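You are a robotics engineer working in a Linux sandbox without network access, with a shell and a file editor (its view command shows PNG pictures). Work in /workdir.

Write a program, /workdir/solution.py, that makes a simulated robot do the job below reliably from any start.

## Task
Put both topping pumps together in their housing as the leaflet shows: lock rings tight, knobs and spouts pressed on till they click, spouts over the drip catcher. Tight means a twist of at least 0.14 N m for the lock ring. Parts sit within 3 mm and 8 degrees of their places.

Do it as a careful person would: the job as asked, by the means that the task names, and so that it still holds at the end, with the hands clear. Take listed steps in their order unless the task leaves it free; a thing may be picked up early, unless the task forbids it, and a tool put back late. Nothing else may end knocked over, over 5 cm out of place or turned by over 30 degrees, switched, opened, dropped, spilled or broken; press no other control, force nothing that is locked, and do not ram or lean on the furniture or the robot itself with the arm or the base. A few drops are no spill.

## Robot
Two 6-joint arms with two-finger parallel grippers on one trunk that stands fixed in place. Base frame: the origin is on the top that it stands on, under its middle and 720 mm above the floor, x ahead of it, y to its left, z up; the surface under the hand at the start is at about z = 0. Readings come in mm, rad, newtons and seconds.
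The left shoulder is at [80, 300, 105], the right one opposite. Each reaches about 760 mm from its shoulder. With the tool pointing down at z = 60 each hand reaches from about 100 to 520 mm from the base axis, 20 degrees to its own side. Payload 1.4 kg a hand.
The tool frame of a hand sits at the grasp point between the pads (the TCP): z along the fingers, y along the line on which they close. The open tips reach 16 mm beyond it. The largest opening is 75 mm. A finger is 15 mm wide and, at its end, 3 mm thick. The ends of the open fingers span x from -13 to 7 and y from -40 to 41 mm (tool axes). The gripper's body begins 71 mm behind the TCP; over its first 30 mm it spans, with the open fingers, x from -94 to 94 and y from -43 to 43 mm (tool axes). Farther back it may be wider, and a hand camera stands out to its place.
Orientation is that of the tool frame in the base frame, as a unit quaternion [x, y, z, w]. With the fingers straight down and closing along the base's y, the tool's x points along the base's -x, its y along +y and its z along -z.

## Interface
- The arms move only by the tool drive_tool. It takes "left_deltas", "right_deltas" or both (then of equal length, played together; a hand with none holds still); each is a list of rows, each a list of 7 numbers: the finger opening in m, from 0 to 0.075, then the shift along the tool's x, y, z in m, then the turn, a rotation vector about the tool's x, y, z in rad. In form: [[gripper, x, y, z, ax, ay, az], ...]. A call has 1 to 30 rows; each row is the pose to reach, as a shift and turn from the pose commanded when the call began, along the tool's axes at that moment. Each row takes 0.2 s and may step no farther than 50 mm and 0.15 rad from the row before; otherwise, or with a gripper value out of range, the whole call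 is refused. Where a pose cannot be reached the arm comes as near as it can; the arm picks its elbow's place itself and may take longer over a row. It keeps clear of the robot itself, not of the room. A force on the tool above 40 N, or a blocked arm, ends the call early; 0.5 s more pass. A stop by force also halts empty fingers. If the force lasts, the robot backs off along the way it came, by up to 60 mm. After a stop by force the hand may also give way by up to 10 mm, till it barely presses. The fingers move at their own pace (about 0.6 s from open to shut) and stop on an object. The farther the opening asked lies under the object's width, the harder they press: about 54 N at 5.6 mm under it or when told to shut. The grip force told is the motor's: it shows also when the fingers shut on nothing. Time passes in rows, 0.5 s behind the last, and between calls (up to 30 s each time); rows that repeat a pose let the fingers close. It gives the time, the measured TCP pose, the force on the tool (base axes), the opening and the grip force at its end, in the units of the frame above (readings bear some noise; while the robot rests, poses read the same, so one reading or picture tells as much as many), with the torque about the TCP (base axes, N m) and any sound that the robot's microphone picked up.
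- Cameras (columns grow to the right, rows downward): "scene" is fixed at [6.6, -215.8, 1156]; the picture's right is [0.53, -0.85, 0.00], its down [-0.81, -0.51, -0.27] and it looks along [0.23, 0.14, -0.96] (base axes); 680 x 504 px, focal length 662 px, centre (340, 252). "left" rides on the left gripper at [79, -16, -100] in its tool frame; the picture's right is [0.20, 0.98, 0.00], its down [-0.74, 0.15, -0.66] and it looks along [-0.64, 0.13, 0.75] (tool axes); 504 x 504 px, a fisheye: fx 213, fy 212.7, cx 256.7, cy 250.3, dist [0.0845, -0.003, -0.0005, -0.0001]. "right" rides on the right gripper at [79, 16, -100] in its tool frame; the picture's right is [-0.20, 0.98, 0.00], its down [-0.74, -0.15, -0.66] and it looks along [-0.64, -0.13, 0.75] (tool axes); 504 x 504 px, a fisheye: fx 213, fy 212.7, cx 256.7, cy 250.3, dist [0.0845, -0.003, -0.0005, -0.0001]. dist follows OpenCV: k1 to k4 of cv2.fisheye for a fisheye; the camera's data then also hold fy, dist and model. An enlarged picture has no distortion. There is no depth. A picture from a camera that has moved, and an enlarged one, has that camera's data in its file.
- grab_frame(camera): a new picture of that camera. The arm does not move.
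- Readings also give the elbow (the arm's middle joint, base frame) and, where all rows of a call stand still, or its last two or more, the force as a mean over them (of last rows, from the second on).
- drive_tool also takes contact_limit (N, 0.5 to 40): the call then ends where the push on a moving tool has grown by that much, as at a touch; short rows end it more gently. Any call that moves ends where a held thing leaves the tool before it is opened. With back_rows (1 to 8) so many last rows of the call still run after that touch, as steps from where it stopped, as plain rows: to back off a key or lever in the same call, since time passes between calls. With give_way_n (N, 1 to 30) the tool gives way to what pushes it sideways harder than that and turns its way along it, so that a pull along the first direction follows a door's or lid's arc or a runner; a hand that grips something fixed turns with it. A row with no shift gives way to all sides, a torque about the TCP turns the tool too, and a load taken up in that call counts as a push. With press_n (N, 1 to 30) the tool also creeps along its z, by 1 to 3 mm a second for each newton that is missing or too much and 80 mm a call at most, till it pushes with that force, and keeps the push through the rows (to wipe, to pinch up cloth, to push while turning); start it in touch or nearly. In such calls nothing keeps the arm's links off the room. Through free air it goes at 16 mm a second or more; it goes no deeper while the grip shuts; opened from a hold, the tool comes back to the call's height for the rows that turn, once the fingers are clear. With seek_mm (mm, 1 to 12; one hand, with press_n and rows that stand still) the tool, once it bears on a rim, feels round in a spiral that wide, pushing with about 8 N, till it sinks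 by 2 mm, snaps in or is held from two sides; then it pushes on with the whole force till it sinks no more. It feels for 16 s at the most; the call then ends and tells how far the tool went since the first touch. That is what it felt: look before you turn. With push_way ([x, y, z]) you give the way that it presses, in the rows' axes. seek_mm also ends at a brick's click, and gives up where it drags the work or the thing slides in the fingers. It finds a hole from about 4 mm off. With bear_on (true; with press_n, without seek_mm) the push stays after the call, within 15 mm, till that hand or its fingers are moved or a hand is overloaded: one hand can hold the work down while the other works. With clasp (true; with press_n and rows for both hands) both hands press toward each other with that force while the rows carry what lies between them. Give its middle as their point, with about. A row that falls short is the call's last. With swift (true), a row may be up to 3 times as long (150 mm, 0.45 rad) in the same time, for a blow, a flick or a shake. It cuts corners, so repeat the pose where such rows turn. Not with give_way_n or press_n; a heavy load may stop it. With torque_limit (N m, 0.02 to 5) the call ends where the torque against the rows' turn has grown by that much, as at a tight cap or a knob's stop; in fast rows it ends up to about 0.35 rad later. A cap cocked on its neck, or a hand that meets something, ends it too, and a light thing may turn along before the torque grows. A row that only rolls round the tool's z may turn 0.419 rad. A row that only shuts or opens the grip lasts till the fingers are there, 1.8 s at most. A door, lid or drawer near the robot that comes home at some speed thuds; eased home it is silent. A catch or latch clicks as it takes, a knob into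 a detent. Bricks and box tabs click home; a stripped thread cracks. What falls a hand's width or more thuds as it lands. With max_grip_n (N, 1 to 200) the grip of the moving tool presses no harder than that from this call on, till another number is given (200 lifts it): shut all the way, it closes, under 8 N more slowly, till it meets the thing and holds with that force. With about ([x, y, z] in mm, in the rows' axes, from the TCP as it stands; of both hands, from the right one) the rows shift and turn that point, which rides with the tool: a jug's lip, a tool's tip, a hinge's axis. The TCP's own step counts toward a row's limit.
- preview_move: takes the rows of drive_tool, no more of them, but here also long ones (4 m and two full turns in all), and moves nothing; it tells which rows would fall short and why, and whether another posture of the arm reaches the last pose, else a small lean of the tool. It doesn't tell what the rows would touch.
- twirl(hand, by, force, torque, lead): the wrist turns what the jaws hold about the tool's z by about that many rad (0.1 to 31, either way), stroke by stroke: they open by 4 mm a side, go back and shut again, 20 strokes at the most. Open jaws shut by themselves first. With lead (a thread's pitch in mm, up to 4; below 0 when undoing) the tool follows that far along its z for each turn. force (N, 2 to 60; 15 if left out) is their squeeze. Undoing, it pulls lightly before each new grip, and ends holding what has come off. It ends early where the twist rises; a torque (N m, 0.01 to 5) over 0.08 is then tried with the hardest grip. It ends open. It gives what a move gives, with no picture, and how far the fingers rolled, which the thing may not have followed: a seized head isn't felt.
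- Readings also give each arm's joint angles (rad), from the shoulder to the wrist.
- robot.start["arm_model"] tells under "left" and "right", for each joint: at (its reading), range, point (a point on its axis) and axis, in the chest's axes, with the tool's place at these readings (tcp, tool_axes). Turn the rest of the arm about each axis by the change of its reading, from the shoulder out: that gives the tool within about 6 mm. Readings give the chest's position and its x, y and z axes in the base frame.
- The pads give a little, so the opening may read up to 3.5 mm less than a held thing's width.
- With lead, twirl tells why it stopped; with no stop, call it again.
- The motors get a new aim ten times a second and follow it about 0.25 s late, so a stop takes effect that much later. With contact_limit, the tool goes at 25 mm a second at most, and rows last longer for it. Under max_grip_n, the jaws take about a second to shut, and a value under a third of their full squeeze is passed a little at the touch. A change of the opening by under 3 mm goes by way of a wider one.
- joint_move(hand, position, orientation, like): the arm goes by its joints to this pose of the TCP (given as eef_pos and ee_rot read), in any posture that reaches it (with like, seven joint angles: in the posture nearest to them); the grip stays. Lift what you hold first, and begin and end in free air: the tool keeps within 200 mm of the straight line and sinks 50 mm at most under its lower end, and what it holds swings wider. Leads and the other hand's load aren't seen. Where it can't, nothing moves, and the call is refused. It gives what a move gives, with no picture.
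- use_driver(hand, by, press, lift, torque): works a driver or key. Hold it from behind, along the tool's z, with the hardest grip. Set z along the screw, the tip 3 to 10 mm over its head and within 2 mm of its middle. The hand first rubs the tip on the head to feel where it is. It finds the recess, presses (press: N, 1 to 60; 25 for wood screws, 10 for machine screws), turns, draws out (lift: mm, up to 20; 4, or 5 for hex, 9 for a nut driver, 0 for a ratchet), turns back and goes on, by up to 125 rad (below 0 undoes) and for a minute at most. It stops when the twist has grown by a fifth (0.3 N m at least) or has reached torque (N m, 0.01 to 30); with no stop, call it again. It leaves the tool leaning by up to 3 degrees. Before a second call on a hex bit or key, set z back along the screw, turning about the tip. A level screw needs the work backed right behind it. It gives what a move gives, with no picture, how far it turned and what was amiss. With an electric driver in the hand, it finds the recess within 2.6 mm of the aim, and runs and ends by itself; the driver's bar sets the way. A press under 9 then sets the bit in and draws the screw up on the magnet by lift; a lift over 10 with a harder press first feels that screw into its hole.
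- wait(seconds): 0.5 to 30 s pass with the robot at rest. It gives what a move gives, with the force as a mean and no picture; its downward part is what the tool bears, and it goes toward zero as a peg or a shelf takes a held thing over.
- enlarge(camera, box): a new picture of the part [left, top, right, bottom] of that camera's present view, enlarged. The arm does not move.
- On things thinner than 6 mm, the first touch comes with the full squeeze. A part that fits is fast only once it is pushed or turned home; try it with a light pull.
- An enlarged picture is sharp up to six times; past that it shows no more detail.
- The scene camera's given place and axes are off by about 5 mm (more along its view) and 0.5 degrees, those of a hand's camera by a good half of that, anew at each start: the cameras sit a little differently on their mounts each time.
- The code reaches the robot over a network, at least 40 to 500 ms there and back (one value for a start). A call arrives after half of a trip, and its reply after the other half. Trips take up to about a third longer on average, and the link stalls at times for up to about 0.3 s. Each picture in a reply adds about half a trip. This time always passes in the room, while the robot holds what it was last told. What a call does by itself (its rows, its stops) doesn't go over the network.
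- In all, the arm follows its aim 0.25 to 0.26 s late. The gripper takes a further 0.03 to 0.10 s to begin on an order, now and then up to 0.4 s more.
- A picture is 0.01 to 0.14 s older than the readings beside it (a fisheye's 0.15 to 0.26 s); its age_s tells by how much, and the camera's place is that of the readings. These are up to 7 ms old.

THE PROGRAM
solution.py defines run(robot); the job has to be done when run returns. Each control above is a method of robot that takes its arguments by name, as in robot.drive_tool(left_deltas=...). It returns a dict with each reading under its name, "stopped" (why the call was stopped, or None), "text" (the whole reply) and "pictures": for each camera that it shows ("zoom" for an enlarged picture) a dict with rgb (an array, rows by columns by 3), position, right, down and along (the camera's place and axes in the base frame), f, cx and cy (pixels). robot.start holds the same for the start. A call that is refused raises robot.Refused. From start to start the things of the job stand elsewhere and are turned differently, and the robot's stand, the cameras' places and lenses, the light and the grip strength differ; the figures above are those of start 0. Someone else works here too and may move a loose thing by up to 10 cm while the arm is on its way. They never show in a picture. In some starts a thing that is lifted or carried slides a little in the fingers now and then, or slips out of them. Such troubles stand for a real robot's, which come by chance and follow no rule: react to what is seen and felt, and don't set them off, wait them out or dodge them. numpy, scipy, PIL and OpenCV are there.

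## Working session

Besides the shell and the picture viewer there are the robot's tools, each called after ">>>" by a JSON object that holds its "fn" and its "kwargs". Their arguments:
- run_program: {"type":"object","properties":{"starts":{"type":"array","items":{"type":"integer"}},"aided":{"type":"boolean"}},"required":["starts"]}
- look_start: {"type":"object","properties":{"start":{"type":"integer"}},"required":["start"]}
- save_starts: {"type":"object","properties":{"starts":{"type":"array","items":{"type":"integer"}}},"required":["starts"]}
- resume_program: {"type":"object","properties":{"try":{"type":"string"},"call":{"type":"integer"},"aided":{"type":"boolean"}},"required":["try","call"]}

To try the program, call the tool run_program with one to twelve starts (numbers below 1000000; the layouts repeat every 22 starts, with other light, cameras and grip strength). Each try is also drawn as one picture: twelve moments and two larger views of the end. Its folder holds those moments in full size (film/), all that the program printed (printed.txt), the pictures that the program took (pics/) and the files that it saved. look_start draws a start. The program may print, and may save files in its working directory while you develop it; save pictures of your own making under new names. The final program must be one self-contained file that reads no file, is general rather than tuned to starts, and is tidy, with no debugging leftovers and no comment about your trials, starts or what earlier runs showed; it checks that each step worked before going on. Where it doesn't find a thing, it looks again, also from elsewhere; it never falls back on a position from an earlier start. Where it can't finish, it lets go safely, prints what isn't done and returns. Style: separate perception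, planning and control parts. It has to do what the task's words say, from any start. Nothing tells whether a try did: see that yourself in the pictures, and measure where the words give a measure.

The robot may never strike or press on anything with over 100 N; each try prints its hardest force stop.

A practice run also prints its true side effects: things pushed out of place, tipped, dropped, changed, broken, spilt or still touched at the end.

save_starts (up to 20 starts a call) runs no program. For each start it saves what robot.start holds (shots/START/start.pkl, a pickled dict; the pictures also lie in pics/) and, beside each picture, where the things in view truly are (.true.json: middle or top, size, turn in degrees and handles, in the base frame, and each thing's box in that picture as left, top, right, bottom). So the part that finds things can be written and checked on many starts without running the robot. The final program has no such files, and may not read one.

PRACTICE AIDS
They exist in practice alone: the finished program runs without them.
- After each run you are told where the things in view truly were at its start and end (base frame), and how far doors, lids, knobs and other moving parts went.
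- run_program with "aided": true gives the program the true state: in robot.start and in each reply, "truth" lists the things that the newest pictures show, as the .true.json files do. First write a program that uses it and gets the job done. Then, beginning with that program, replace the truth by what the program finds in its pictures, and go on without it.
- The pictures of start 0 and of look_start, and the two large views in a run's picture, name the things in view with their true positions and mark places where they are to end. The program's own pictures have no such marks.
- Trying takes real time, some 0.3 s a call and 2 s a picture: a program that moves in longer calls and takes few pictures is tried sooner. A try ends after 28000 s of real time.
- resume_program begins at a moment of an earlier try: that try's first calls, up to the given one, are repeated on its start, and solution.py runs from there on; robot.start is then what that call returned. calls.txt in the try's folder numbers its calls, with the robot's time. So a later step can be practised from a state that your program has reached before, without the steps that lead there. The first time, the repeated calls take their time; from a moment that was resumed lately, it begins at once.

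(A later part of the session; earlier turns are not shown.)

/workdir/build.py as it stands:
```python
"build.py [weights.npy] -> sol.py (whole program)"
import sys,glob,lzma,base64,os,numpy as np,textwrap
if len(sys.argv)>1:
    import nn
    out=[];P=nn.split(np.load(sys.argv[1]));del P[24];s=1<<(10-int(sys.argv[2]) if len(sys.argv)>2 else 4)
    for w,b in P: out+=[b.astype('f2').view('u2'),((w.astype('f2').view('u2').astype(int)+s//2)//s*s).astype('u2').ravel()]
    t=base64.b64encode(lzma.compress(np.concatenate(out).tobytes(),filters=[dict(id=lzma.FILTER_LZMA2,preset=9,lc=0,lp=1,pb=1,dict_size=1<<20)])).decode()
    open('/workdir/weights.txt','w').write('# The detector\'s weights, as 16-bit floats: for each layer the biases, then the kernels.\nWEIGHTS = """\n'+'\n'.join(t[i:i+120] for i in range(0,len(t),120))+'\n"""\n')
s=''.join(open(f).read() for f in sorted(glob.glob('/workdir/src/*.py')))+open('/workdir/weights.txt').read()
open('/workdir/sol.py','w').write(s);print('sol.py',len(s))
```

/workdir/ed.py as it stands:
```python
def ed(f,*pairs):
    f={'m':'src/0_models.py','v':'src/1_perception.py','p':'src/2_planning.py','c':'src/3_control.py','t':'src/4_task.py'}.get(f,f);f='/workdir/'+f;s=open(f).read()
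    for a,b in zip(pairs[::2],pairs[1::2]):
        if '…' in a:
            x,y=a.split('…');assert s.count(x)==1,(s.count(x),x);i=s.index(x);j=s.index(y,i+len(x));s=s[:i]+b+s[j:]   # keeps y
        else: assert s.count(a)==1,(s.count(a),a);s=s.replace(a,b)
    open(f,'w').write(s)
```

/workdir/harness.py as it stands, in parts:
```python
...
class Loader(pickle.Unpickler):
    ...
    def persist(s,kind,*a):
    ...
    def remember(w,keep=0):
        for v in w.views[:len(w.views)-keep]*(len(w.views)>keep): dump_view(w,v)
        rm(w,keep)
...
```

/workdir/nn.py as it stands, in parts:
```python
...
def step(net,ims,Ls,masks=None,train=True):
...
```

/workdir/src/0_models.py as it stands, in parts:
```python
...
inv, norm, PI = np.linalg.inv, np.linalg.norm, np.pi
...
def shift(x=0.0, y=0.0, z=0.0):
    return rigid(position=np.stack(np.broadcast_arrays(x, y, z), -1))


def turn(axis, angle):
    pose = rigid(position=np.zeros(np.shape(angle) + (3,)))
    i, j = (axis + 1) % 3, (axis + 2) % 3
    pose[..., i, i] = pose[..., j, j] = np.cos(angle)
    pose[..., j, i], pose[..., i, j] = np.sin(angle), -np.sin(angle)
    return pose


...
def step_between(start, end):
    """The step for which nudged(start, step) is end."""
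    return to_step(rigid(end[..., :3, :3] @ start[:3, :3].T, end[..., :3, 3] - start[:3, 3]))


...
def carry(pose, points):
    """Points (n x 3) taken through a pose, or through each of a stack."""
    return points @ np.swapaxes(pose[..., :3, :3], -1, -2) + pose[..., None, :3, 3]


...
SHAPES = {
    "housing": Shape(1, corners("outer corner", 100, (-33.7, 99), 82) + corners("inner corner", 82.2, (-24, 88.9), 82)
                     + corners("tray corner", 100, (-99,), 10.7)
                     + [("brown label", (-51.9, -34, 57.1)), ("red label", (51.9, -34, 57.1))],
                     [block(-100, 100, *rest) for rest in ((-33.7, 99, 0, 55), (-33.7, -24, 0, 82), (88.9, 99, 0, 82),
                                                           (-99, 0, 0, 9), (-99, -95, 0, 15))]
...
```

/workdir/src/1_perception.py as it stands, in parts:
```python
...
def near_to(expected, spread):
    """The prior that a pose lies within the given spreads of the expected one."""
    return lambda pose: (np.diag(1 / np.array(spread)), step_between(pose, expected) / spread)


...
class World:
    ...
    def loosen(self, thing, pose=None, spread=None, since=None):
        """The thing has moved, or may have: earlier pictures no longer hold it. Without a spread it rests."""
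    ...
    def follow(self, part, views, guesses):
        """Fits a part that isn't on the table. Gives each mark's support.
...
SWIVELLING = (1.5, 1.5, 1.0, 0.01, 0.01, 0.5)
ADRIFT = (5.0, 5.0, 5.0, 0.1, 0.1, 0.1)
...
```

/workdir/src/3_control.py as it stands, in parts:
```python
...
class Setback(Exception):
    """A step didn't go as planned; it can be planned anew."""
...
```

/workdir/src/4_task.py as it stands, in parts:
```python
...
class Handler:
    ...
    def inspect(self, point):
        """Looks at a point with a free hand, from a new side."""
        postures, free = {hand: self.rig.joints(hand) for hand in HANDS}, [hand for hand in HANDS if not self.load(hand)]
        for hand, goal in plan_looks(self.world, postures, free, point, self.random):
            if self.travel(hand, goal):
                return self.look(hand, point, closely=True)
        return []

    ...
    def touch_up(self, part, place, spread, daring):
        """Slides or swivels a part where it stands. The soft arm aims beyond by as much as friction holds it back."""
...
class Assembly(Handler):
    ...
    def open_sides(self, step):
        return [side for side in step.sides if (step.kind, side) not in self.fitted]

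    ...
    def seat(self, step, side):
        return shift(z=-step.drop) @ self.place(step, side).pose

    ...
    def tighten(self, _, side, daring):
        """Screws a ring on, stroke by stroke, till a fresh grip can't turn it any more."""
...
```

View /tmp/m.png

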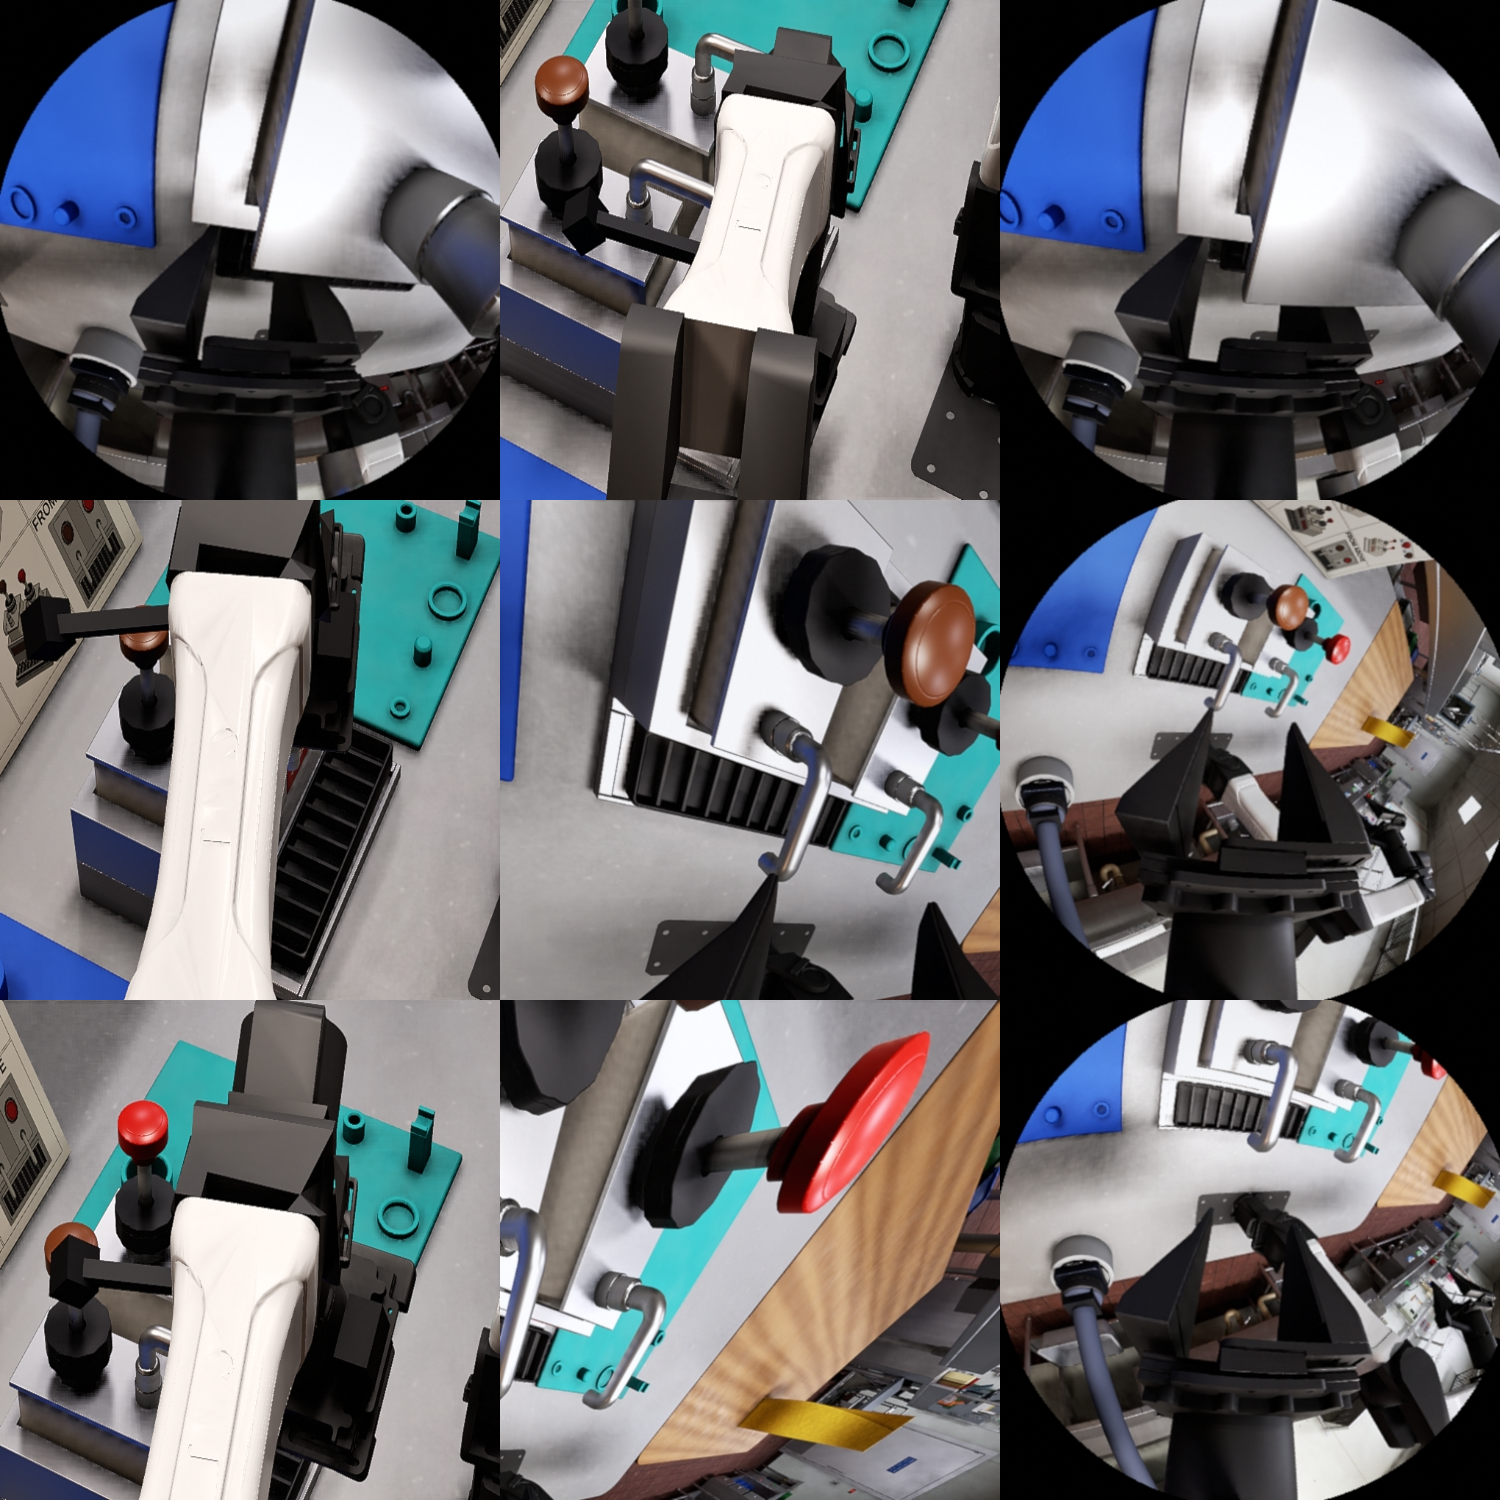

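```bash
cd /workdir && sed -n 120,175p harness.py | cut -c1-220; cat > e.py <<'EOF'
from ed import ed
ed('t','''(-7, -4, -3, 0, 0, 0), (0, 0, -1.5, 0, 0, 0)]''','''(-6, -4, -3, 0, 0, 0), (3, 2, -3, 0, 0, 0),
                                 (0, 0, -1.5, 0, 0, 0)]''',
'''    def point_spout(…    def tighten(''',
'''    def examine(self, part, seat, spread, moves, marks, needed):
        """Looks at a fitted part, which may have made one of these moves, from new sides till these marks are seen well."""
        self.world.remember()
        self.world.loosen(part, spread=spread)
        views = []
        while len(views) < 12 and (new_views := self.inspect(part.middle)):
            views += new_views
            if self.world.follow(part, views, [(pose, near_to(seat, spread)) for pose in part.pose @ moves])[marks].sum() > needed:
                return
        raise Setback(f"the {part.kind} wasn't seen well")

    def point_spout(self, step, side, daring):
        """Looks where a spout points, and swivels it if that isn't straight over the tray."""
        spout, place, nozzle_marks = self.fitted["spout", side], replace(self.place(step, side), rise=0.0), [3, 4]
        self.examine(spout, place.pose, SWIVELLING, turn(Z, [0, 0.5, -0.5, 1, -1]), nozzle_marks, 1.2 - 0.25 * daring)
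        if abs(step_between(spout.pose, place.pose)[3 + Z]) < 0.075 + 0.015 * daring:
            return True
        self.touch_up(spout, place, SWIVELLING, daring)
        return False

    def bed_catcher(self, step, side, daring):
        """Looks whether the catcher lies within the tray's rim, and puts it in anew if it rides on it."""
        if self.open_sides(step):
            self.persist(step.kind, self.make_move)
        catcher, marks = self.fitted["catcher", side], SHAPES["catcher"].marks
        self.examine(catcher, self.seat(step, side), ADRIFT, shift([0, 8, -8]), [0, 1, 2, 3], 8 - 2 * daring)
        amiss = carry(inv(self.seat(step, side)) @ catcher.pose, marks) - marks
        if max(abs(amiss[:, X].mean()), amiss[:, Z].max()) < 4 + 0.5 * daring:
            return True
        del self.fitted["catcher", side]
        catcher.fitted = False
        raise Setback("it rides on the tray's rim")

''',
'''                if finish := {"ring": self.tighten, "spout": self.point_spout}.get(step.kind):''',
'''                if finish := {"ring": self.tighten, "spout": self.point_spout, "catcher": self.bed_catcher}.get(step.kind):''')
EOF
python3 e.py; python3 build.py; cat x_tour.py | head -20
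```

```text
        for v in w.views[:len(w.views)-keep]*(len(w.views)>keep): dump_view(w,v)
        rm(w,keep)
    World.remember=remember
    pm=sol.plan_move
    def plan(*a,**k):
        t0=time.process_time();m=pm(*a,**k);log('plan',show(m),f'{time.process_time()-t0:.1f}s');return m
    sol.plan_move=plan
class Stop(Exception): pass
def run(robot):
    global LOG,W,CFG,VF,JOB
    CFG=json.load(open('/workdir/cfg.json'));LOG=open('log.txt','w');VF=open('views.pkl','wb');instrument()
    if CFG.get('resume'):
        p='/workdir/runs/'+CFG['resume'];W=Wrap(robot,pickle.load(open(os.path.dirname(p)+'/calls.pkl','rb'))[3],int(p.split('/ck')[1][:-4]));JOB=job=load(p);job.rig.reading={**job.rig.reading,**robot.start};Assembly.sur
    else: W=Wrap(robot);JOB=job=Assembly(W)
    Detector.QUARTER_TURNS=CFG.get('turns',(0,1,2,3))
    if 'patience' in CFG: Assembly.PATIENCE=CFG['patience']
    try:
        if CFG.get('extra'): __import__(CFG['extra']).go(job,W,log)
        else: job.assemble()
    except Stop: pass
    except Exception: traceback.print_exc(file=LOG);print(traceback.format_exc().splitlines()[-1])
    try:
        if CFG.get('until')!='survey': job.recover();job.persist('hands',job.clear_hands)
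    except Exception: traceback.print_exc(file=LOG)
    job.world.remember();log('END cpu',time.process_time(),len(job.fitted));print('done',len(job.done),'fitted',len(job.fitted),'missing',job.world.missing())
sol.py 836343
import harness
from sol import *
def go(job,W,log):
    job.survey();w=job.world
    for kind, hints in [(kind, w.hints(kind)) for kind in w.missing()]:
        if kind in w.missing(): job.search(kind, hints)
    for kind in ['spout','plunger','spout','spring','catcher','spout','red knob','ring','brown knob','spout']+['body']*any(lean(t.pose)>.3 for t in w.all('body'))*2:
        for t in w.all(kind): job.inspect(t.middle)
    log('final',harness.errors(w,3.5),w.missing());job.persist('hands',job.clear_hands);harness.checkpoint(job)
```

```bash
cd /workdir && ls && wc -l src/*.py && cat cfg.json
```

```text
__pycache__
assets
bg.py
build.py
cfg.json
cfg_catch.json
cfg_full.json
crop.py
ctl.txt
data
dev.py
e.py
ed.py
ema.npy
ema_a.npy
ema_b.npy
ema_c.npy
ema_d.npy
ema_e.npy
ema_f.npy
ema_g.npy
ema_h.npy
ema_i.npy
ema_j.npy
ema_k.npy
evalnet.py
exp_cal.py
final_a.py
fitshape.py
geo_pics.py
glenv.sh
glr.py
guard_all.pkl
guard_rows.pkl
handlabel.py
hard.py
harness.py
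kin.py
kps.py
label.log
label.py
layouts.py
leaffit.py
lg.py
mkassets.py
mksurvey.py
models.py
mont.py
moved.py
near.py
nn.py
nn_old.py
par.json
pics
q4.sh
qcheck.py
rect.py
rl.py
runs
shots
showval.py
sol.py
sol_a.py
sol_old.py
solution.py
src
src_ctx17
st_held.py
st_seek.py
st_seek2.py
start0
stub.py
synth.log
synth.py
t_arms.py
t_ball.py
t_cal.py
t_cal2.py
t_ease.py
t_fail.py
t_g2.py
t_g3.py
t_g4.py
t_g5.py
t_g6.py
t_g7.py
t_gap.py
t_goal.py
t_guard.py
t_k.py
t_look.py
t_near.py
t_ov.py
t_path.py
t_plan.py
t_ring.py
t_servo.py
t_short.py
t_sup.py
t_survey.py
t_tmp.py
t_tray.py
t_tta.py
t_way.py
t_way2.py
t_way3.py
t_win.py
ta.log
tb.log
tr.py
train.py
train1.log
train2.log
train3.log
train4.log
train5.log
train_old.py
w1.npy
w1_old.npy
w2.npy
w2_start.npy
w3.npy
w3_start.npy
w4.npy
w4_start.npy
w5.npy
w5_start.npy
weights.txt
x_guard.py
x_mix.py
x_probe.py
x_ring.py
x_tour.py
   321 src/0_models.py
   707 src/1_perception.py
   670 src/2_planning.py
   138 src/3_control.py
   789 src/4_task.py
  2625 total
{"patience":14,"turns":[0,1]}
```

```bash
cd /workdir && cat src/4_task.py
```

```text
# ======================================================================================================
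# TASK
# ======================================================================================================

ASIDE = [-1.5, 0.0, 1.0, 1.45, 0.0, 0.0]
SURVEY = [[-0.07, -0.01, 1.77, 1.16, -0.61, 1.78], [-1.15, -0.2, 1.86, 1.09, -0.43, 1.75],
          [-1.64, -0.44, 2.12, 1.41, -0.74, 1.26], [-1.6, -0.41, 1.96, 1.47, -0.25, 1.79],
          [0.75, -0.43, 1.84, 1.46, 0.02, 1.52], [0.36, 0.4, 1.13, 1.32, 0.33, -1.24],
          [0.82, -0.19, 1.81, 1.36, 0.46, -1.55], [-0.2, 0.09, 1.71, 1.18, 0.52, -1.74],
          [-1.03, -0.46, 1.92, 1.47, 0.22, -1.47]]
ASIDES = (0j, 0j, 1.8 + 0j, -0.9 + 1.6j, -0.9 - 1.6j, -3 + 0j, 1.5 + 2.6j, 1.5 - 2.6j)
CAUGHT = 4.5      # a part that stays this far over its aim has caught on something
IN_LINE = 6.5     # one that ends farther beside its aim has missed its hole
HEADROOM = 20.0   # a small part arrives this much higher, as it may have sunk in the fingers on the way


class Handler:
    """Looking, taking and letting go."""

    def __init__(self, robot):
        self.rig = Rig(robot)
        self.world = World({hand: self.rig.mount(hand) for hand in HANDS})
        self.random = np.random.default_rng(1)

    @property
    def held(self):
        return next((thing for thing in self.world.things if thing.hand), None)

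    def load(self, hand):
        return self.held if self.held and self.held.hand == hand else None

    def weight(self, hand):
        return HANDLING[self.held.kind].weight if self.load(hand) else 0.0

    def tool(self, hand):
        return self.world.cameras[hand].links(self.rig.joints(hand))[-1]

    def space(self, hand):
        return Space(self.world, hand, [self.rig.joints(OTHER[hand])])

    def joints_for(self, hand, tools):
        joints = self.world.cameras[hand].solve(tools)
        if (joint_room(hand, joints) < -0.02).any():
            raise Setback("the place is out of reach")
        return joints

    # ---- Moving

    def travel(self, hand, goal):
        """Goes to a posture round all that is in the way. Tells whether there was a way."""
        start, load = self.rig.joints(hand), self.load(hand)
        if abs(goal - start).max() < 0.02:
            return True
        space, opening = self.space(hand), load.width if load else self.rig.opening[hand]
        path = space.path(start, goal, opening, load, self.random)
        if path is None:
            return False
        path = divided(path, 12)
        speeds = np.interp(space.clearance(path[1:], opening, load), [4, 15, space.FAR], [60, 100, 200 if load else 240])
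        try:
            self.rig.move({hand: path[1:]}, speeds, self.weight(hand))
        except Setback:
            if not self.rig.slipped:
                self.turn_back(hand, path)
            raise
        return True

    def turn_back(self, hand, path):
        """Goes a little way back along a path on which something stopped the hand, and looks what is there."""
        spot, behind = self.tool(hand)[:3, 3], path[:max(1, self.progress(hand, path))][::-1]
        near = norm(tool_pose(hand, behind)[:, :3, 3] - spot, axis=1) < 50
        if load := self.load(hand):
            load.failed_grasps += (inv(load.in_hand),)
        self.rig.move({hand: behind[:1 + np.cumprod(near).sum()]}, 60, self.weight(hand))
        self.look(hand, spot)

    def progress(self, hand, joints):
        """Which of these postures the hand has."""
        return norm(joints - self.rig.joints(hand), axis=1).argmin()

    def travel_to(self, hand, tool):
        """Travels to a tool pose, sending the other arm aside if it is in the way."""
        goal, other = self.joints_for(hand, tool), OTHER[hand]
        apart = least_gap(self.space(hand).balls(goal, FULL_OPENING, self.load(hand)),
                          self.space(other).balls(self.rig.joints(other), FULL_OPENING))
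        if (apart > 20 or self.load(other)) and self.travel(hand, goal):
            return
        if not (self.travel(other, mirrored(other, ASIDE)) and self.travel(hand, goal)):
            if load := self.load(hand):
                load.failed_grasps += (inv(load.in_hand),)
            raise Setback("there is no clear way")

    def reach(self, hand, *tools, speed=80, free=True):
        """Goes through tool poses in straight lines."""
        line = [self.tool(hand)]
        for tool in tools:
            line += list(nudged(line[-1], np.outer(np.arange(1, 9) / 8, step_between(line[-1], tool))))
        self.rig.move({hand: self.joints_for(hand, np.array(line[1:]))}, speed, self.weight(hand), free)

    def back_off(self, hand, lifting=True):
        """Leaves along the fingers, or lifts a held part, as far as the arm can."""
        tool, ways = self.tool(hand), np.linspace(0, STAND_OFF, 9)
        tools = shift(z=ways) @ tool if lifting and self.load(hand) else tool @ shift(z=-ways)
        joints = self.world.cameras[hand].solve(tools)
        joints = joints[:1 + np.cumprod(joint_room(hand, joints[1:]) > 0).sum()]
        gaps = self.space(hand).clearance(joints, self.rig.width(hand), self.load(hand))
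        gaps = gaps[np.cumprod(gaps > min(0, gaps[0]) - 2) > 0]
        if farthest := np.argmax(gaps.clip(None, 12) + 0.1 * np.arange(len(gaps))):
            self.reach(hand, tools[farthest])

    # ---- Looking

    def view(self, camera, box=None):
        picture = self.rig.picture(camera, box)
        if camera == "scene":
            return self.world.add_view(camera, picture)
        opening = None if self.rig.opening[camera] < 15 else self.rig.width(camera)
        return self.world.add_view(camera, picture, self.rig.joints(camera), opening)

    def close_up(self, camera, point):
        """A list with an enlarged view of a point, if the camera has it in sight."""
        if camera == "scene":
            pose = camera_pose(self.rig.robot.start["pictures"][camera])
        else:
            pose = self.tool(camera) @ self.world.cameras[camera].mount
        box = self.rig.box_around(camera, carry(inv(pose), point[None])[0], 270)
        return [self.view(camera, box)] if box else []

    def look(self, hand, point=None, closely=False):
        """Takes the hand's view and, of a point, enlarged views with the other cameras, and updates the world."""
        self.world.remember(keep=5)
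        cameras = [] if point is None else ["scene", OTHER[hand], hand][:2 + closely]
        views = [view for camera in cameras for view in self.close_up(camera, point)] + [self.view(hand)]
        self.world.adjust()
        if part := self.held:
            tool = self.tool(part.hand)
            guesses = [(tool @ grip, gripped(tool, grip)) for grip in slips(tool, part.in_hand)]
            part.evidence = self.world.follow(part, views, guesses).sum()
            part.in_hand = inv(tool) @ part.pose
        if self.world.revise(views):
            self.world.adjust()
        return views

    def scan(self):
        """The scene camera's view of the table, in enlarged tiles."""
        picture = self.rig.robot.start["pictures"]["scene"]
        table = np.mgrid[-40:621:60, -800:641:60, 0:101:100].reshape(3, -1).T
        pixels = pixels_of(picture, carry(inv(camera_pose(picture)), table))
        size = np.array(picture["rgb"].shape[1::-1])
        corners = [size * (x, y) for x in (0, 0.32, 0.64) for y in (0, 0.32, 0.64)]
        return [self.view("scene", np.r_[corner, corner + 0.36 * size].astype(int).tolist()) for corner in corners
                if (abs(pixels - corner - 0.18 * size) < 0.16 * size).all(1).any()]

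    def survey(self):
        """Finds the things and calibrates the arms, from postures above everything on the table."""
        world, rig = self.world, self.rig
        rig.move({hand: [np.r_[rig.joints(hand)[0], 0.1, 1.1, 1.45, 0, rig.joints(hand)[5]], mirrored(hand, ASIDE)]
                  for hand in HANDS}, 200)
        world.discover(self.scan())
        world.adjust()
        for posture in SURVEY:
            rig.move({hand: [mirrored(hand, posture)] for hand in HANDS}, 220)
            for hand in HANDS:
                self.view(hand)
            world.adjust()
            world.discover(world.views, [kind for kind, shape in SHAPES.items() if shape.flat])
        for _ in range(2):
            for view in world.views:
                world.register(view)
            world.adjust(4)
            for thing in list(world.things):
                world.forget(thing)
            world.discover(world.views)
            world.adjust(4)

    def inspect(self, point):
        """Looks at a point with a free hand, from a new side."""
        postures, free = {hand: self.rig.joints(hand) for hand in HANDS}, [hand for hand in HANDS if not self.load(hand)]
        for hand, goal in plan_looks(self.world, postures, free, point, self.random):
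            if self.travel(hand, goal):
                return self.look(hand, point, closely=True)
        return []

    def search(self, kind, hints):
        """Looks for a missing thing: where there are hints first, then all over the table. Tells whether it was found."""
        grid = np.mgrid[80:541:230, -690:571:210, 10:11].reshape(3, -1).T
        points, known = [*hints, *hints, None, *self.random.permutation(grid), None], len(self.world.all(kind))
        while points and len(self.world.all(kind)) == known:
            point = points.pop(0)
            if self.scan() if point is None else self.inspect(point):
                self.world.discover([view for view in self.world.views if view.number >= self.world.last_loss])
                fresh = [spot for spot in self.world.hints(kind) if all(norm(spot - hint) > 70 for hint in hints)]
                hints, points = hints + fresh[:1], fresh[:1] * 2 + points
        return len(self.world.all(kind)) > known

    def post_watcher(self, hand, tools, point, anew=False):
        """Sets the other hand where it sees a point and leaves room for this one's tool poses."""
        other = OTHER[hand]
        postures = [self.rig.joints(hand), *self.joints_for(hand, np.array(tools))]
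        choices = plan_watch(self.world, other, self.rig.joints(other), postures, point, self.random, anew)
        any(self.travel(other, goal) for goal in [*choices, mirrored(other, ASIDE)])

    # ---- Taking and letting go

    def approach(self, move):
        """Brings the open fingers round a part, by sight."""
        part, hand, planned = move.part, move.hand, move.take
        part.failed_takes += (planned,)   # until it has worked
        self.rig.opening[hand] = Space(self.world, hand).roomiest_opening(planned, move.grasp["width"])
        self.travel_to(hand, planned @ shift(z=-STAND_OFF))
        needed = 0.4 if len(part.shape.marks) < 3 else 0.9
        unseen = all(support_for(part, self.look(hand, point, closely=True)) < needed for point in (None, part.middle))
        if unseen and not (part.fitted or part.hand):
            if all(support_for(part, self.inspect(part.middle)) < needed for _ in range(2)):
                self.world.forget(part)
                self.search(part.kind, [part.middle])
            raise Setback(f"the {part.kind} wasn't seen where it had been")
        for nearness in (2, 4, 5):
            if not close_to(move.take, planned, 7, 0.15):
                part.failed_takes = part.failed_takes[:-1]
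                raise Setback(f"the {part.kind} doesn't lie as planned")
            self.reach(hand, move.take @ shift(z=0.8 * (inv(move.take) @ self.tool(hand))[Z, 3]), move.take)
            if not close_to(self.tool(hand), move.take, 6, 0.1):
                break
            self.look(hand)
            if close_to(self.tool(hand), move.take, nearness, 0.025 * nearness):
                return
        self.back_off(hand)
        self.disturbed(part, hand)
        raise Setback(f"the fingers didn't get round the {part.kind}")

    def disturbed(self, part, hand):
        """Looks anew for a part that the fingers may have pushed."""
        self.world.remember()
        self.world.loosen(part, spread=part.belief and ADRIFT)
        self.look(hand, part.middle)

    def take(self, move):
        part, hand, width = move.part, move.hand, move.grasp["width"]
        self.approach(move)
        self.world.remember()
        opening = self.rig.opening[hand]
        if not max(0.4, width - 5) < self.rig.grip(hand, HANDLING[part.kind].squeeze) < width + 5.5:
            self.rig.open(hand, opening)
            self.back_off(hand)
            self.disturbed(part, hand)
            raise Setback(f"the fingers missed the {part.kind}")
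        if giver := part.hand:
            self.rig.open(giver, opening_for(self.rig.width(giver) + 8))
        self.world.loosen(part)
        part.failed_takes, part.bias = (), 0j
        amiss = to_step(inv(self.tool(hand)) @ move.take) * [1, 0, 1, 0, 1, 0]   # the pads set the rest right
        part.hand, part.in_hand, part.width = hand, to_pose(amiss) @ inv(move.grasp["pose"]), self.rig.width(hand)
        if giver:
            self.reach(giver, self.tool(giver) @ shift(z=-STAND_OFF))
        elif part.lift and not self.rig.clicked:
            x, y, z = way_out(part)
            part.origins = (Place(shift(x, y) @ part.pose, cost=15),) if part.lift == LIFT else part.origins
            self.reach(hand, *shift(x, y, [0, z]) @ self.tool(hand))
            part.lift = LIFT

    def let_go(self, part):
        hand = part.hand
        self.world.remember()
        self.rig.relax(hand)
        part.pose, part.hand = self.tool(hand) @ part.in_hand, None
        self.rig.open(hand, Space(self.world, hand).roomiest_opening(self.tool(hand), part.width + 1))
        self.world.loosen(part)

    def look_at_load(self, move):
        """Looks at the held part over its place; at a slender one from other sides too, till it is seen.

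        If the opening has changed since the grip, it has moved and must be seen clearly."""
        part, hand, evidence = move.part, move.hand, 0.0
        moved = abs(self.rig.width(hand) - part.width) > 0.3
        for attempt in range(3):
            if attempt:
                self.post_watcher(hand, [move.give, self.tool(hand)], move.place.mouth, anew=True)
            self.look(hand, move.place.mouth, closely=part.shape.radius < 60)
            evidence += part.evidence
            if evidence > (1.2 if moved else 0.3) or not (HANDLING[part.kind].slender and move.place.base):
                return
        if moved:
            part.failed_grasps += 2 * (inv(part.in_hand),)
            self.back_off(hand)
            raise Setback(f"the {part.kind} isn't seen in the fingers")

    def align(self, move, height):
        """Brings the held part, by sight, right over its place."""
        part, hand = move.part, move.hand
        for _ in range(4):
            self.look_at_load(move)
            _, room = Space(self.world, hand).clearances(self.joints_for(hand, move.give[None]), part.width)
            if room < -9 or not close_to(inv(part.in_hand), move.grasp["pose"], 6, 0.15):
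< truncated lines 297-500 >
            self.inspect(parts[self.random.integers(len(parts))].middle)
            raise Setback("no grasp was found")
        taking = [] if self.held else [move.take @ shift(z=-STAND_OFF), move.take]
        self.post_watcher(move.hand, [*taking, move.give, shift(z=move.place.rise) @ move.give], move.place.mouth)
        if not self.held:
            self.take(move)
        if self.rig.clicked:
            return False
        if move.place in places:
            self.put_in(step, move, places[move.place])
        elif move.place.next_grasp is None:
            self.set_down(move)
        else:
            self.hand_over(move)
        return move.place in places

    def put_in(self, step, move, side):
        part, hand = move.part, move.hand
        arrivals = shift(z=move.place.rise + np.array([0, HEADROOM * (part.shape.radius < 60)])) @ move.give
        costs = Space(self.world, hand).rate([arrivals], np.full(2, part.width))
        self.travel_to(hand, arrivals[np.argmin(costs - [0, 0.8])])
        try:
            {"jar": self.slip_in, "catcher": self.slip_in, "ring": self.thread_on}.get(step.kind, self.push_in)(step, move)
        except Setback:
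            self.check_seat(BODIES, side, self.look(hand, move.place.mouth))
            raise
        self.leave_fitted(step, part, move.place, side, hand)

    def leave_fitted(self, step, part, place, side, hand):
        """Lets go of a part in its place, and looks whether it sits there."""
        if part.hand:
            self.let_go(part)
        part.fitted, part.lift = True, 0.0 if step.clicks or step.kind == "ring" else place.rise
        self.fitted[step.kind, side], self.rig.clicked = part, False
        self.world.forget(part)
        self.reckon_fitted()
        if hand:
            self.back_off(hand)
        views = self.look(hand, place.mouth) if hand else self.inspect(place.mouth)
        for checked in {step.kind: step, BODIES.kind: BODIES}.values():
            self.check_seat(checked, side, views)

    def reckon_fitted(self):
        """All that is in the housing may have shifted a little; what has just gone in is expected at its seat."""
        self.world.loosen(self.world.all("housing")[0])
        for step in STEPS:
            for side in set(step.sides) - set(self.open_sides(step)):
                part, seat = self.fitted[step.kind, side], self.seat(step, side)
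                if part not in self.world.things:
                    part.pose = seat
                    self.world.admit(part)
                elif step.kind in ("jar", "body"):
                    part.pose = rigid((levelling(part.pose[:3, Z]) @ part.pose)[:3, :3], [*part.pose[:2, 3], seat[Z, 3]])
                self.world.loosen(part, spread=SEATED)

    def push_in(self, step, move):
        stops = [stop - step.drop for stop in step.stops]
        for height, depth in zip(stops, stops[1:] + [0 if step.drop or step.clicks else -1.5]):
            self.insert(move, height, depth, step.feel_from, play=IN_LINE if step.clicks else np.inf)
        if step.clicks:
            self.press_home(move)

    def slip_in(self, step, move):
        """Lowers a part with one corner leading, and lets the housing's walls guide it."""
        hand, place, space = move.hand, move.place, Space(self.world, move.hand)
        corner, legs = LEAD_INS[step.kind]
        choices = [((x, y), share) for x in (-1, 1) for y in (-1, 1) for share in (1, 0.6, 0.35)
                   if x * place.offset[X, 3] >= 0]

        def tools(leg, signs, share):
            x, y, z, dip_x, dip_y, swivel = (np.array(leg) * [*signs, 1, *signs, 1]).T
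            pivot = shift(*np.multiply(corner, signs))
            dipped = pivot @ shift(x, y, z) @ turn(X, -share * dip_y) @ turn(Y, share * dip_x) @ inv(pivot)
            return place.pose @ turn(Z, swivel) @ dipped @ inv(place.pose) @ move.give

        def ease(choice):
            """Where there is room, a steep dip is best; where there is none, whatever comes nearest."""
            joints = space.model.solve(tools(np.minimum(np.vstack([*legs.values()])[:4], [3, 3, 100, 1, 1, 1]), *choice))
            if not (room := joint_room(hand, joints).min()) > 0:
                return -1
            room = min(room, (space.clearances(joints, move.part.width) + np.c_[[8, 3]]).min() / 150)
            return room + choice[1] * (room > 0)

        for attempt, choice in enumerate(sorted(choices, key=ease, reverse=True)[:2] * 2):
            self.align(move, place.rise)
            if ease(choice) < -0.02:
                continue
            for limit, leg in legs.items():
                way = tools(leg, *choice)
                self.reach(hand, *way, speed=30, free=False)
                if self.tool(hand)[Z, 3] - way[-1, Z, 3] + leg[-1][Z] > limit + 0.5 * attempt:
                    break
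            else:
                return
            self.withdraw(move, place.rise)
        move.part.failed_grasps += (inv(move.part.in_hand),)
        raise Setback("it didn't go in")

    def thread_on(self, step, move):
        """Brings a ring over the rod and onto the neck. Once there it takes the thread and must not rise again."""
        plunger = min(self.world.all("plunger"), key=lambda thing: norm(thing.middle - move.place.mouth))
        self.insert(replace(move, place=Place(shift(z=66), base=plunger)), 26, -19, feel_from=2)
        self.lower(move, step.stops[1], -1.5, feel=True)

    def press_home(self, move):
        """Presses the held part down, ever harder and rocking it, while it is seen to be in line, till it clicks."""
        part, hand = move.part, move.hand
        for force, rocking in ((5, 0), (9, 0), (9, 0.06), (14, 0.06), (20, 0), (0, 0)):
            if self.rig.clicked:
                return
            if force != 5:
                self.look(hand, move.place.mouth)
            in_line = shift(z=self.height(move)) @ move.give @ part.in_hand
            if not close_to(self.tool(hand) @ part.in_hand, in_line, IN_LINE, 0.2):
                break
            if not force:
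                self.let_go(part)   # it stays where it is, for a new grip
                self.world.loosen(part, spread=ADRIFT)
                part.lift = move.place.rise
                break
            sides = round_about((0, 0, 0), 8)
            tilts = np.array([*(sides @ turn(X, rocking) @ inv(sides)), np.eye(4)])
            joints = self.world.cameras[hand].solve(in_line @ tilts @ inv(part.in_hand))
            joints = joints[joint_room(hand, joints) > -0.02]
            if not len(joints) or self.rig.push(hand, joints, force):
                break
        self.rig.relax(hand)
        if not self.rig.clicked:
            part.failed_grasps += (inv(part.in_hand),)
            self.back_off(hand)
            raise Setback("it didn't click")

    def seat(self, step, side):
        return shift(z=-step.drop) @ self.place(step, side).pose

    def check_seat(self, step, side, views):
        """Looks whether a part sits where it should. If it is twice seen elsewhere, it counts as loose again."""
        if not (part := self.fitted.get((step.kind, side))):
            return
        for needed in (1.0, 2.0):
            pose = self.world.astray(part, self.seat(step, side), step.play, views, needed)
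            if pose is None:
                return
            if needed < 2:
                views = views + self.inspect(pose[:3, 3])
        nearby = norm((pose - self.seat(step, side))[:3, 3]) < 12 + 0.9 * part.shape.radius and lean(pose) < 0.5
        if part.lift or not nearby:
            del self.fitted[step.kind, side]
            part.fitted, part.lift = False, part.lift if nearby else LIFT
            self.world.loosen(part, pose, nearby and ADRIFT)
            for (kind, its_side), rider in self.fitted.items():
                if step is BODIES and its_side == side and kind != "jar":
                    self.world.forget(rider)
            raise Setback(f"the {part.kind} doesn't sit in its place")

    def examine(self, part, seat, spread, moves, marks, needed):
        """Looks at a fitted part, which may have made one of these moves, from new sides till these marks are seen well."""
        self.world.remember()
        self.world.loosen(part, spread=spread)
        views = []
        while len(views) < 12 and (new_views := self.inspect(part.middle)):
            views += new_views
            if self.world.follow(part, views, [(pose, near_to(seat, spread)) for pose in part.pose @ moves])[marks].sum() > needed:
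                return
        raise Setback(f"the {part.kind} wasn't seen well")

    def point_spout(self, step, side, daring):
        """Looks where a spout points, and swivels it if that isn't straight over the tray."""
        spout, place, nozzle_marks = self.fitted["spout", side], replace(self.place(step, side), rise=0.0), [3, 4]
        self.examine(spout, place.pose, SWIVELLING, turn(Z, [0, 0.5, -0.5, 1, -1]), nozzle_marks, 1.2 - 0.25 * daring)
        if abs(step_between(spout.pose, place.pose)[3 + Z]) < 0.075 + 0.015 * daring:
            return True
        self.touch_up(spout, place, SWIVELLING, daring)
        return False

    def bed_catcher(self, step, side, daring):
        """Looks whether the catcher lies within the tray's rim, and puts it in anew if it rides on it."""
        if self.open_sides(step):
            self.persist(step.kind, self.make_move)
        catcher, marks = self.fitted["catcher", side], SHAPES["catcher"].marks
        self.examine(catcher, self.seat(step, side), ADRIFT, shift([0, 8, -8]), [0, 1, 2, 3], 8 - 2 * daring)
        amiss = carry(inv(self.seat(step, side)) @ catcher.pose, marks) - marks
        if max(abs(amiss[:, X].mean()), amiss[:, Z].max()) < 4 + 0.5 * daring:
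            return True
        del self.fitted["catcher", side]
        catcher.fitted = False
        raise Setback("it rides on the tray's rim")

    def tighten(self, _, side, daring):
        """Screws a ring on, stroke by stroke, till a fresh grip can't turn it any more."""
        ring = self.fitted["ring", side]
        if not (stroke := plan_stroke(self.world, ring, daring)):
            raise Setback("there is no room to turn it")
        hand, arc, entry = stroke
        self.post_watcher(hand, ring.pose @ arc[::4], ring.middle)
        self.rig.opening[hand] = opening_for(RING_WIDTH)
        self.travel_to(hand, ring.pose @ arc[entry] @ shift(z=-STAND_OFF))
        self.look(hand)
        halfway = shift(z=105 + (self.fitted["body", side].pose - ring.pose)[Z, 3]) @ ring.pose
        self.reach(hand, halfway @ arc[entry])
        joints, resisted = self.joints_for(hand, halfway @ arc), ring.screwed > 0
        self.world.remember()
        self.world.loosen(ring, halfway, SCREWED)
        for _ in range(24):
            spinning = ring.screwed > 1.4 * THREAD   # then it lies on the neck without having taken the thread
            turned, resisted = self.stroke(hand, joints, TWIST, short=resisted, feel=spinning)
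            ring.screwed = ring.screwed * (resisted or not spinning) + turned
            ring.proofs = ring.proofs + 1 if resisted and turned < 0.7 else 0
            if ring.proofs >= 2:
                if ring.screwed > 0.7 * THREAD:
                    break
                ring.proofs = 0   # so early, it must be cocked
                ring.screwed = max(0, ring.screwed - self.stroke(hand, joints[::-1], 1.0)[0])
        self.swing(hand, joints, entry)
        self.back_off(hand)
        if ring.proofs < 2:
            raise Setback("it didn't get tight")
        return True

    def swing(self, hand, joints, goal):
        """Takes the open hand along an arc of postures to one of them."""
        now = self.progress(hand, joints)
        self.rig.move({hand: joints[np.linspace(now, goal, abs(now - goal) + 1).round().astype(int)]}, 240)

    def stroke(self, hand, joints, twist, short=False, feel=False):
        """Turns a ring along an arc of postures. Gives how far the hand went, and whether the ring withstood the twist.

        A short stroke ends before fingers that slip on a tight ring could roll off it."""
        self.swing(hand, joints, 0)
        way, width = joints[:6] if short else joints, self.rig.grip(hand, 200)
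        stopped = strained = False
        if abs(width - RING_WIDTH) < 6:
            if feel:
                self.rig.seek(hand, -self.tool(hand)[Z, :3])
            at_rest = self.rig.torque(hand)[Z]
            stopped = self.rig.follow({hand: way + joint_give(hand, way, -3 * UP)}, 180, rest=1, torque_limit=twist)
            strained = self.rig.torque(hand)[Z] - at_rest > 1.4 * twist or self.rig.width(hand) < width - 0.9
        empty = abs(self.rig.width(hand) - RING_WIDTH) > 6
        self.rig.relax(hand)
        self.rig.open(hand, opening_for(RING_WIDTH))
        if empty or stopped and "torque" not in stopped:
            raise Setback("the fingers missed it" if empty else stopped)
        return self.progress(hand, joints) * ARC_STEP, bool(stopped or strained)

    def recover(self):
        """Gets the hands clear after a setback."""
        for hand in HANDS:
            for lifting in (True, False):
                self.check_load()
                if Space(self.world, hand).clearance(self.rig.joints(hand)[None], self.rig.width(hand))[0] < 8:
                    with suppress(Setback):
                        self.back_off(hand, lifting)
        self.check_load()

    def check_load(self):
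        """Looks for the held part if it has slipped out of the fingers."""
        part = self.held
        if part and (self.rig.slipped or self.rig.width(part.hand) < 0.4 * part.width):
            hand, part.hand, self.rig.slipped = part.hand, None, False
            self.world.forget(part)
            self.rig.open(hand, opening_for(part.width))
            self.back_off(hand)
            self.search(part.kind, [self.tool(hand)[:3, 3] * [1, 1, 0.1]])

    def put_aside(self, daring):
        if not (move := plan_set_down(self.world, self.held, self.random, 2 * daring, as_held=daring > 1)):
            raise Setback("there is no room to set it down")
        self.set_down(move)

    def clear_hands(self, daring):
        """Sets down what is held and takes both hands away."""
        if self.held:
            self.put_aside(daring)
        return all([self.travel(hand, mirrored(hand, ASIDE)) for hand in HANDS * 2][2:])


def run(robot):
    job = Assembly(robot)
    for stage in (job.assemble, lambda: job.persist("hands", job.clear_hands)):
        try:
            job.recover()
            stage()
        except Setback as setback:
            print(f"Stopped: {setback}.")
    undone = [("left ", "", "right ")[side + 1] + step.kind for step in STEPS for side in step.sides
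              if (step.kind, side) not in job.done]
    print("Not done: " + ", ".join(undone) if undone else "Both pumps are put together.")
```

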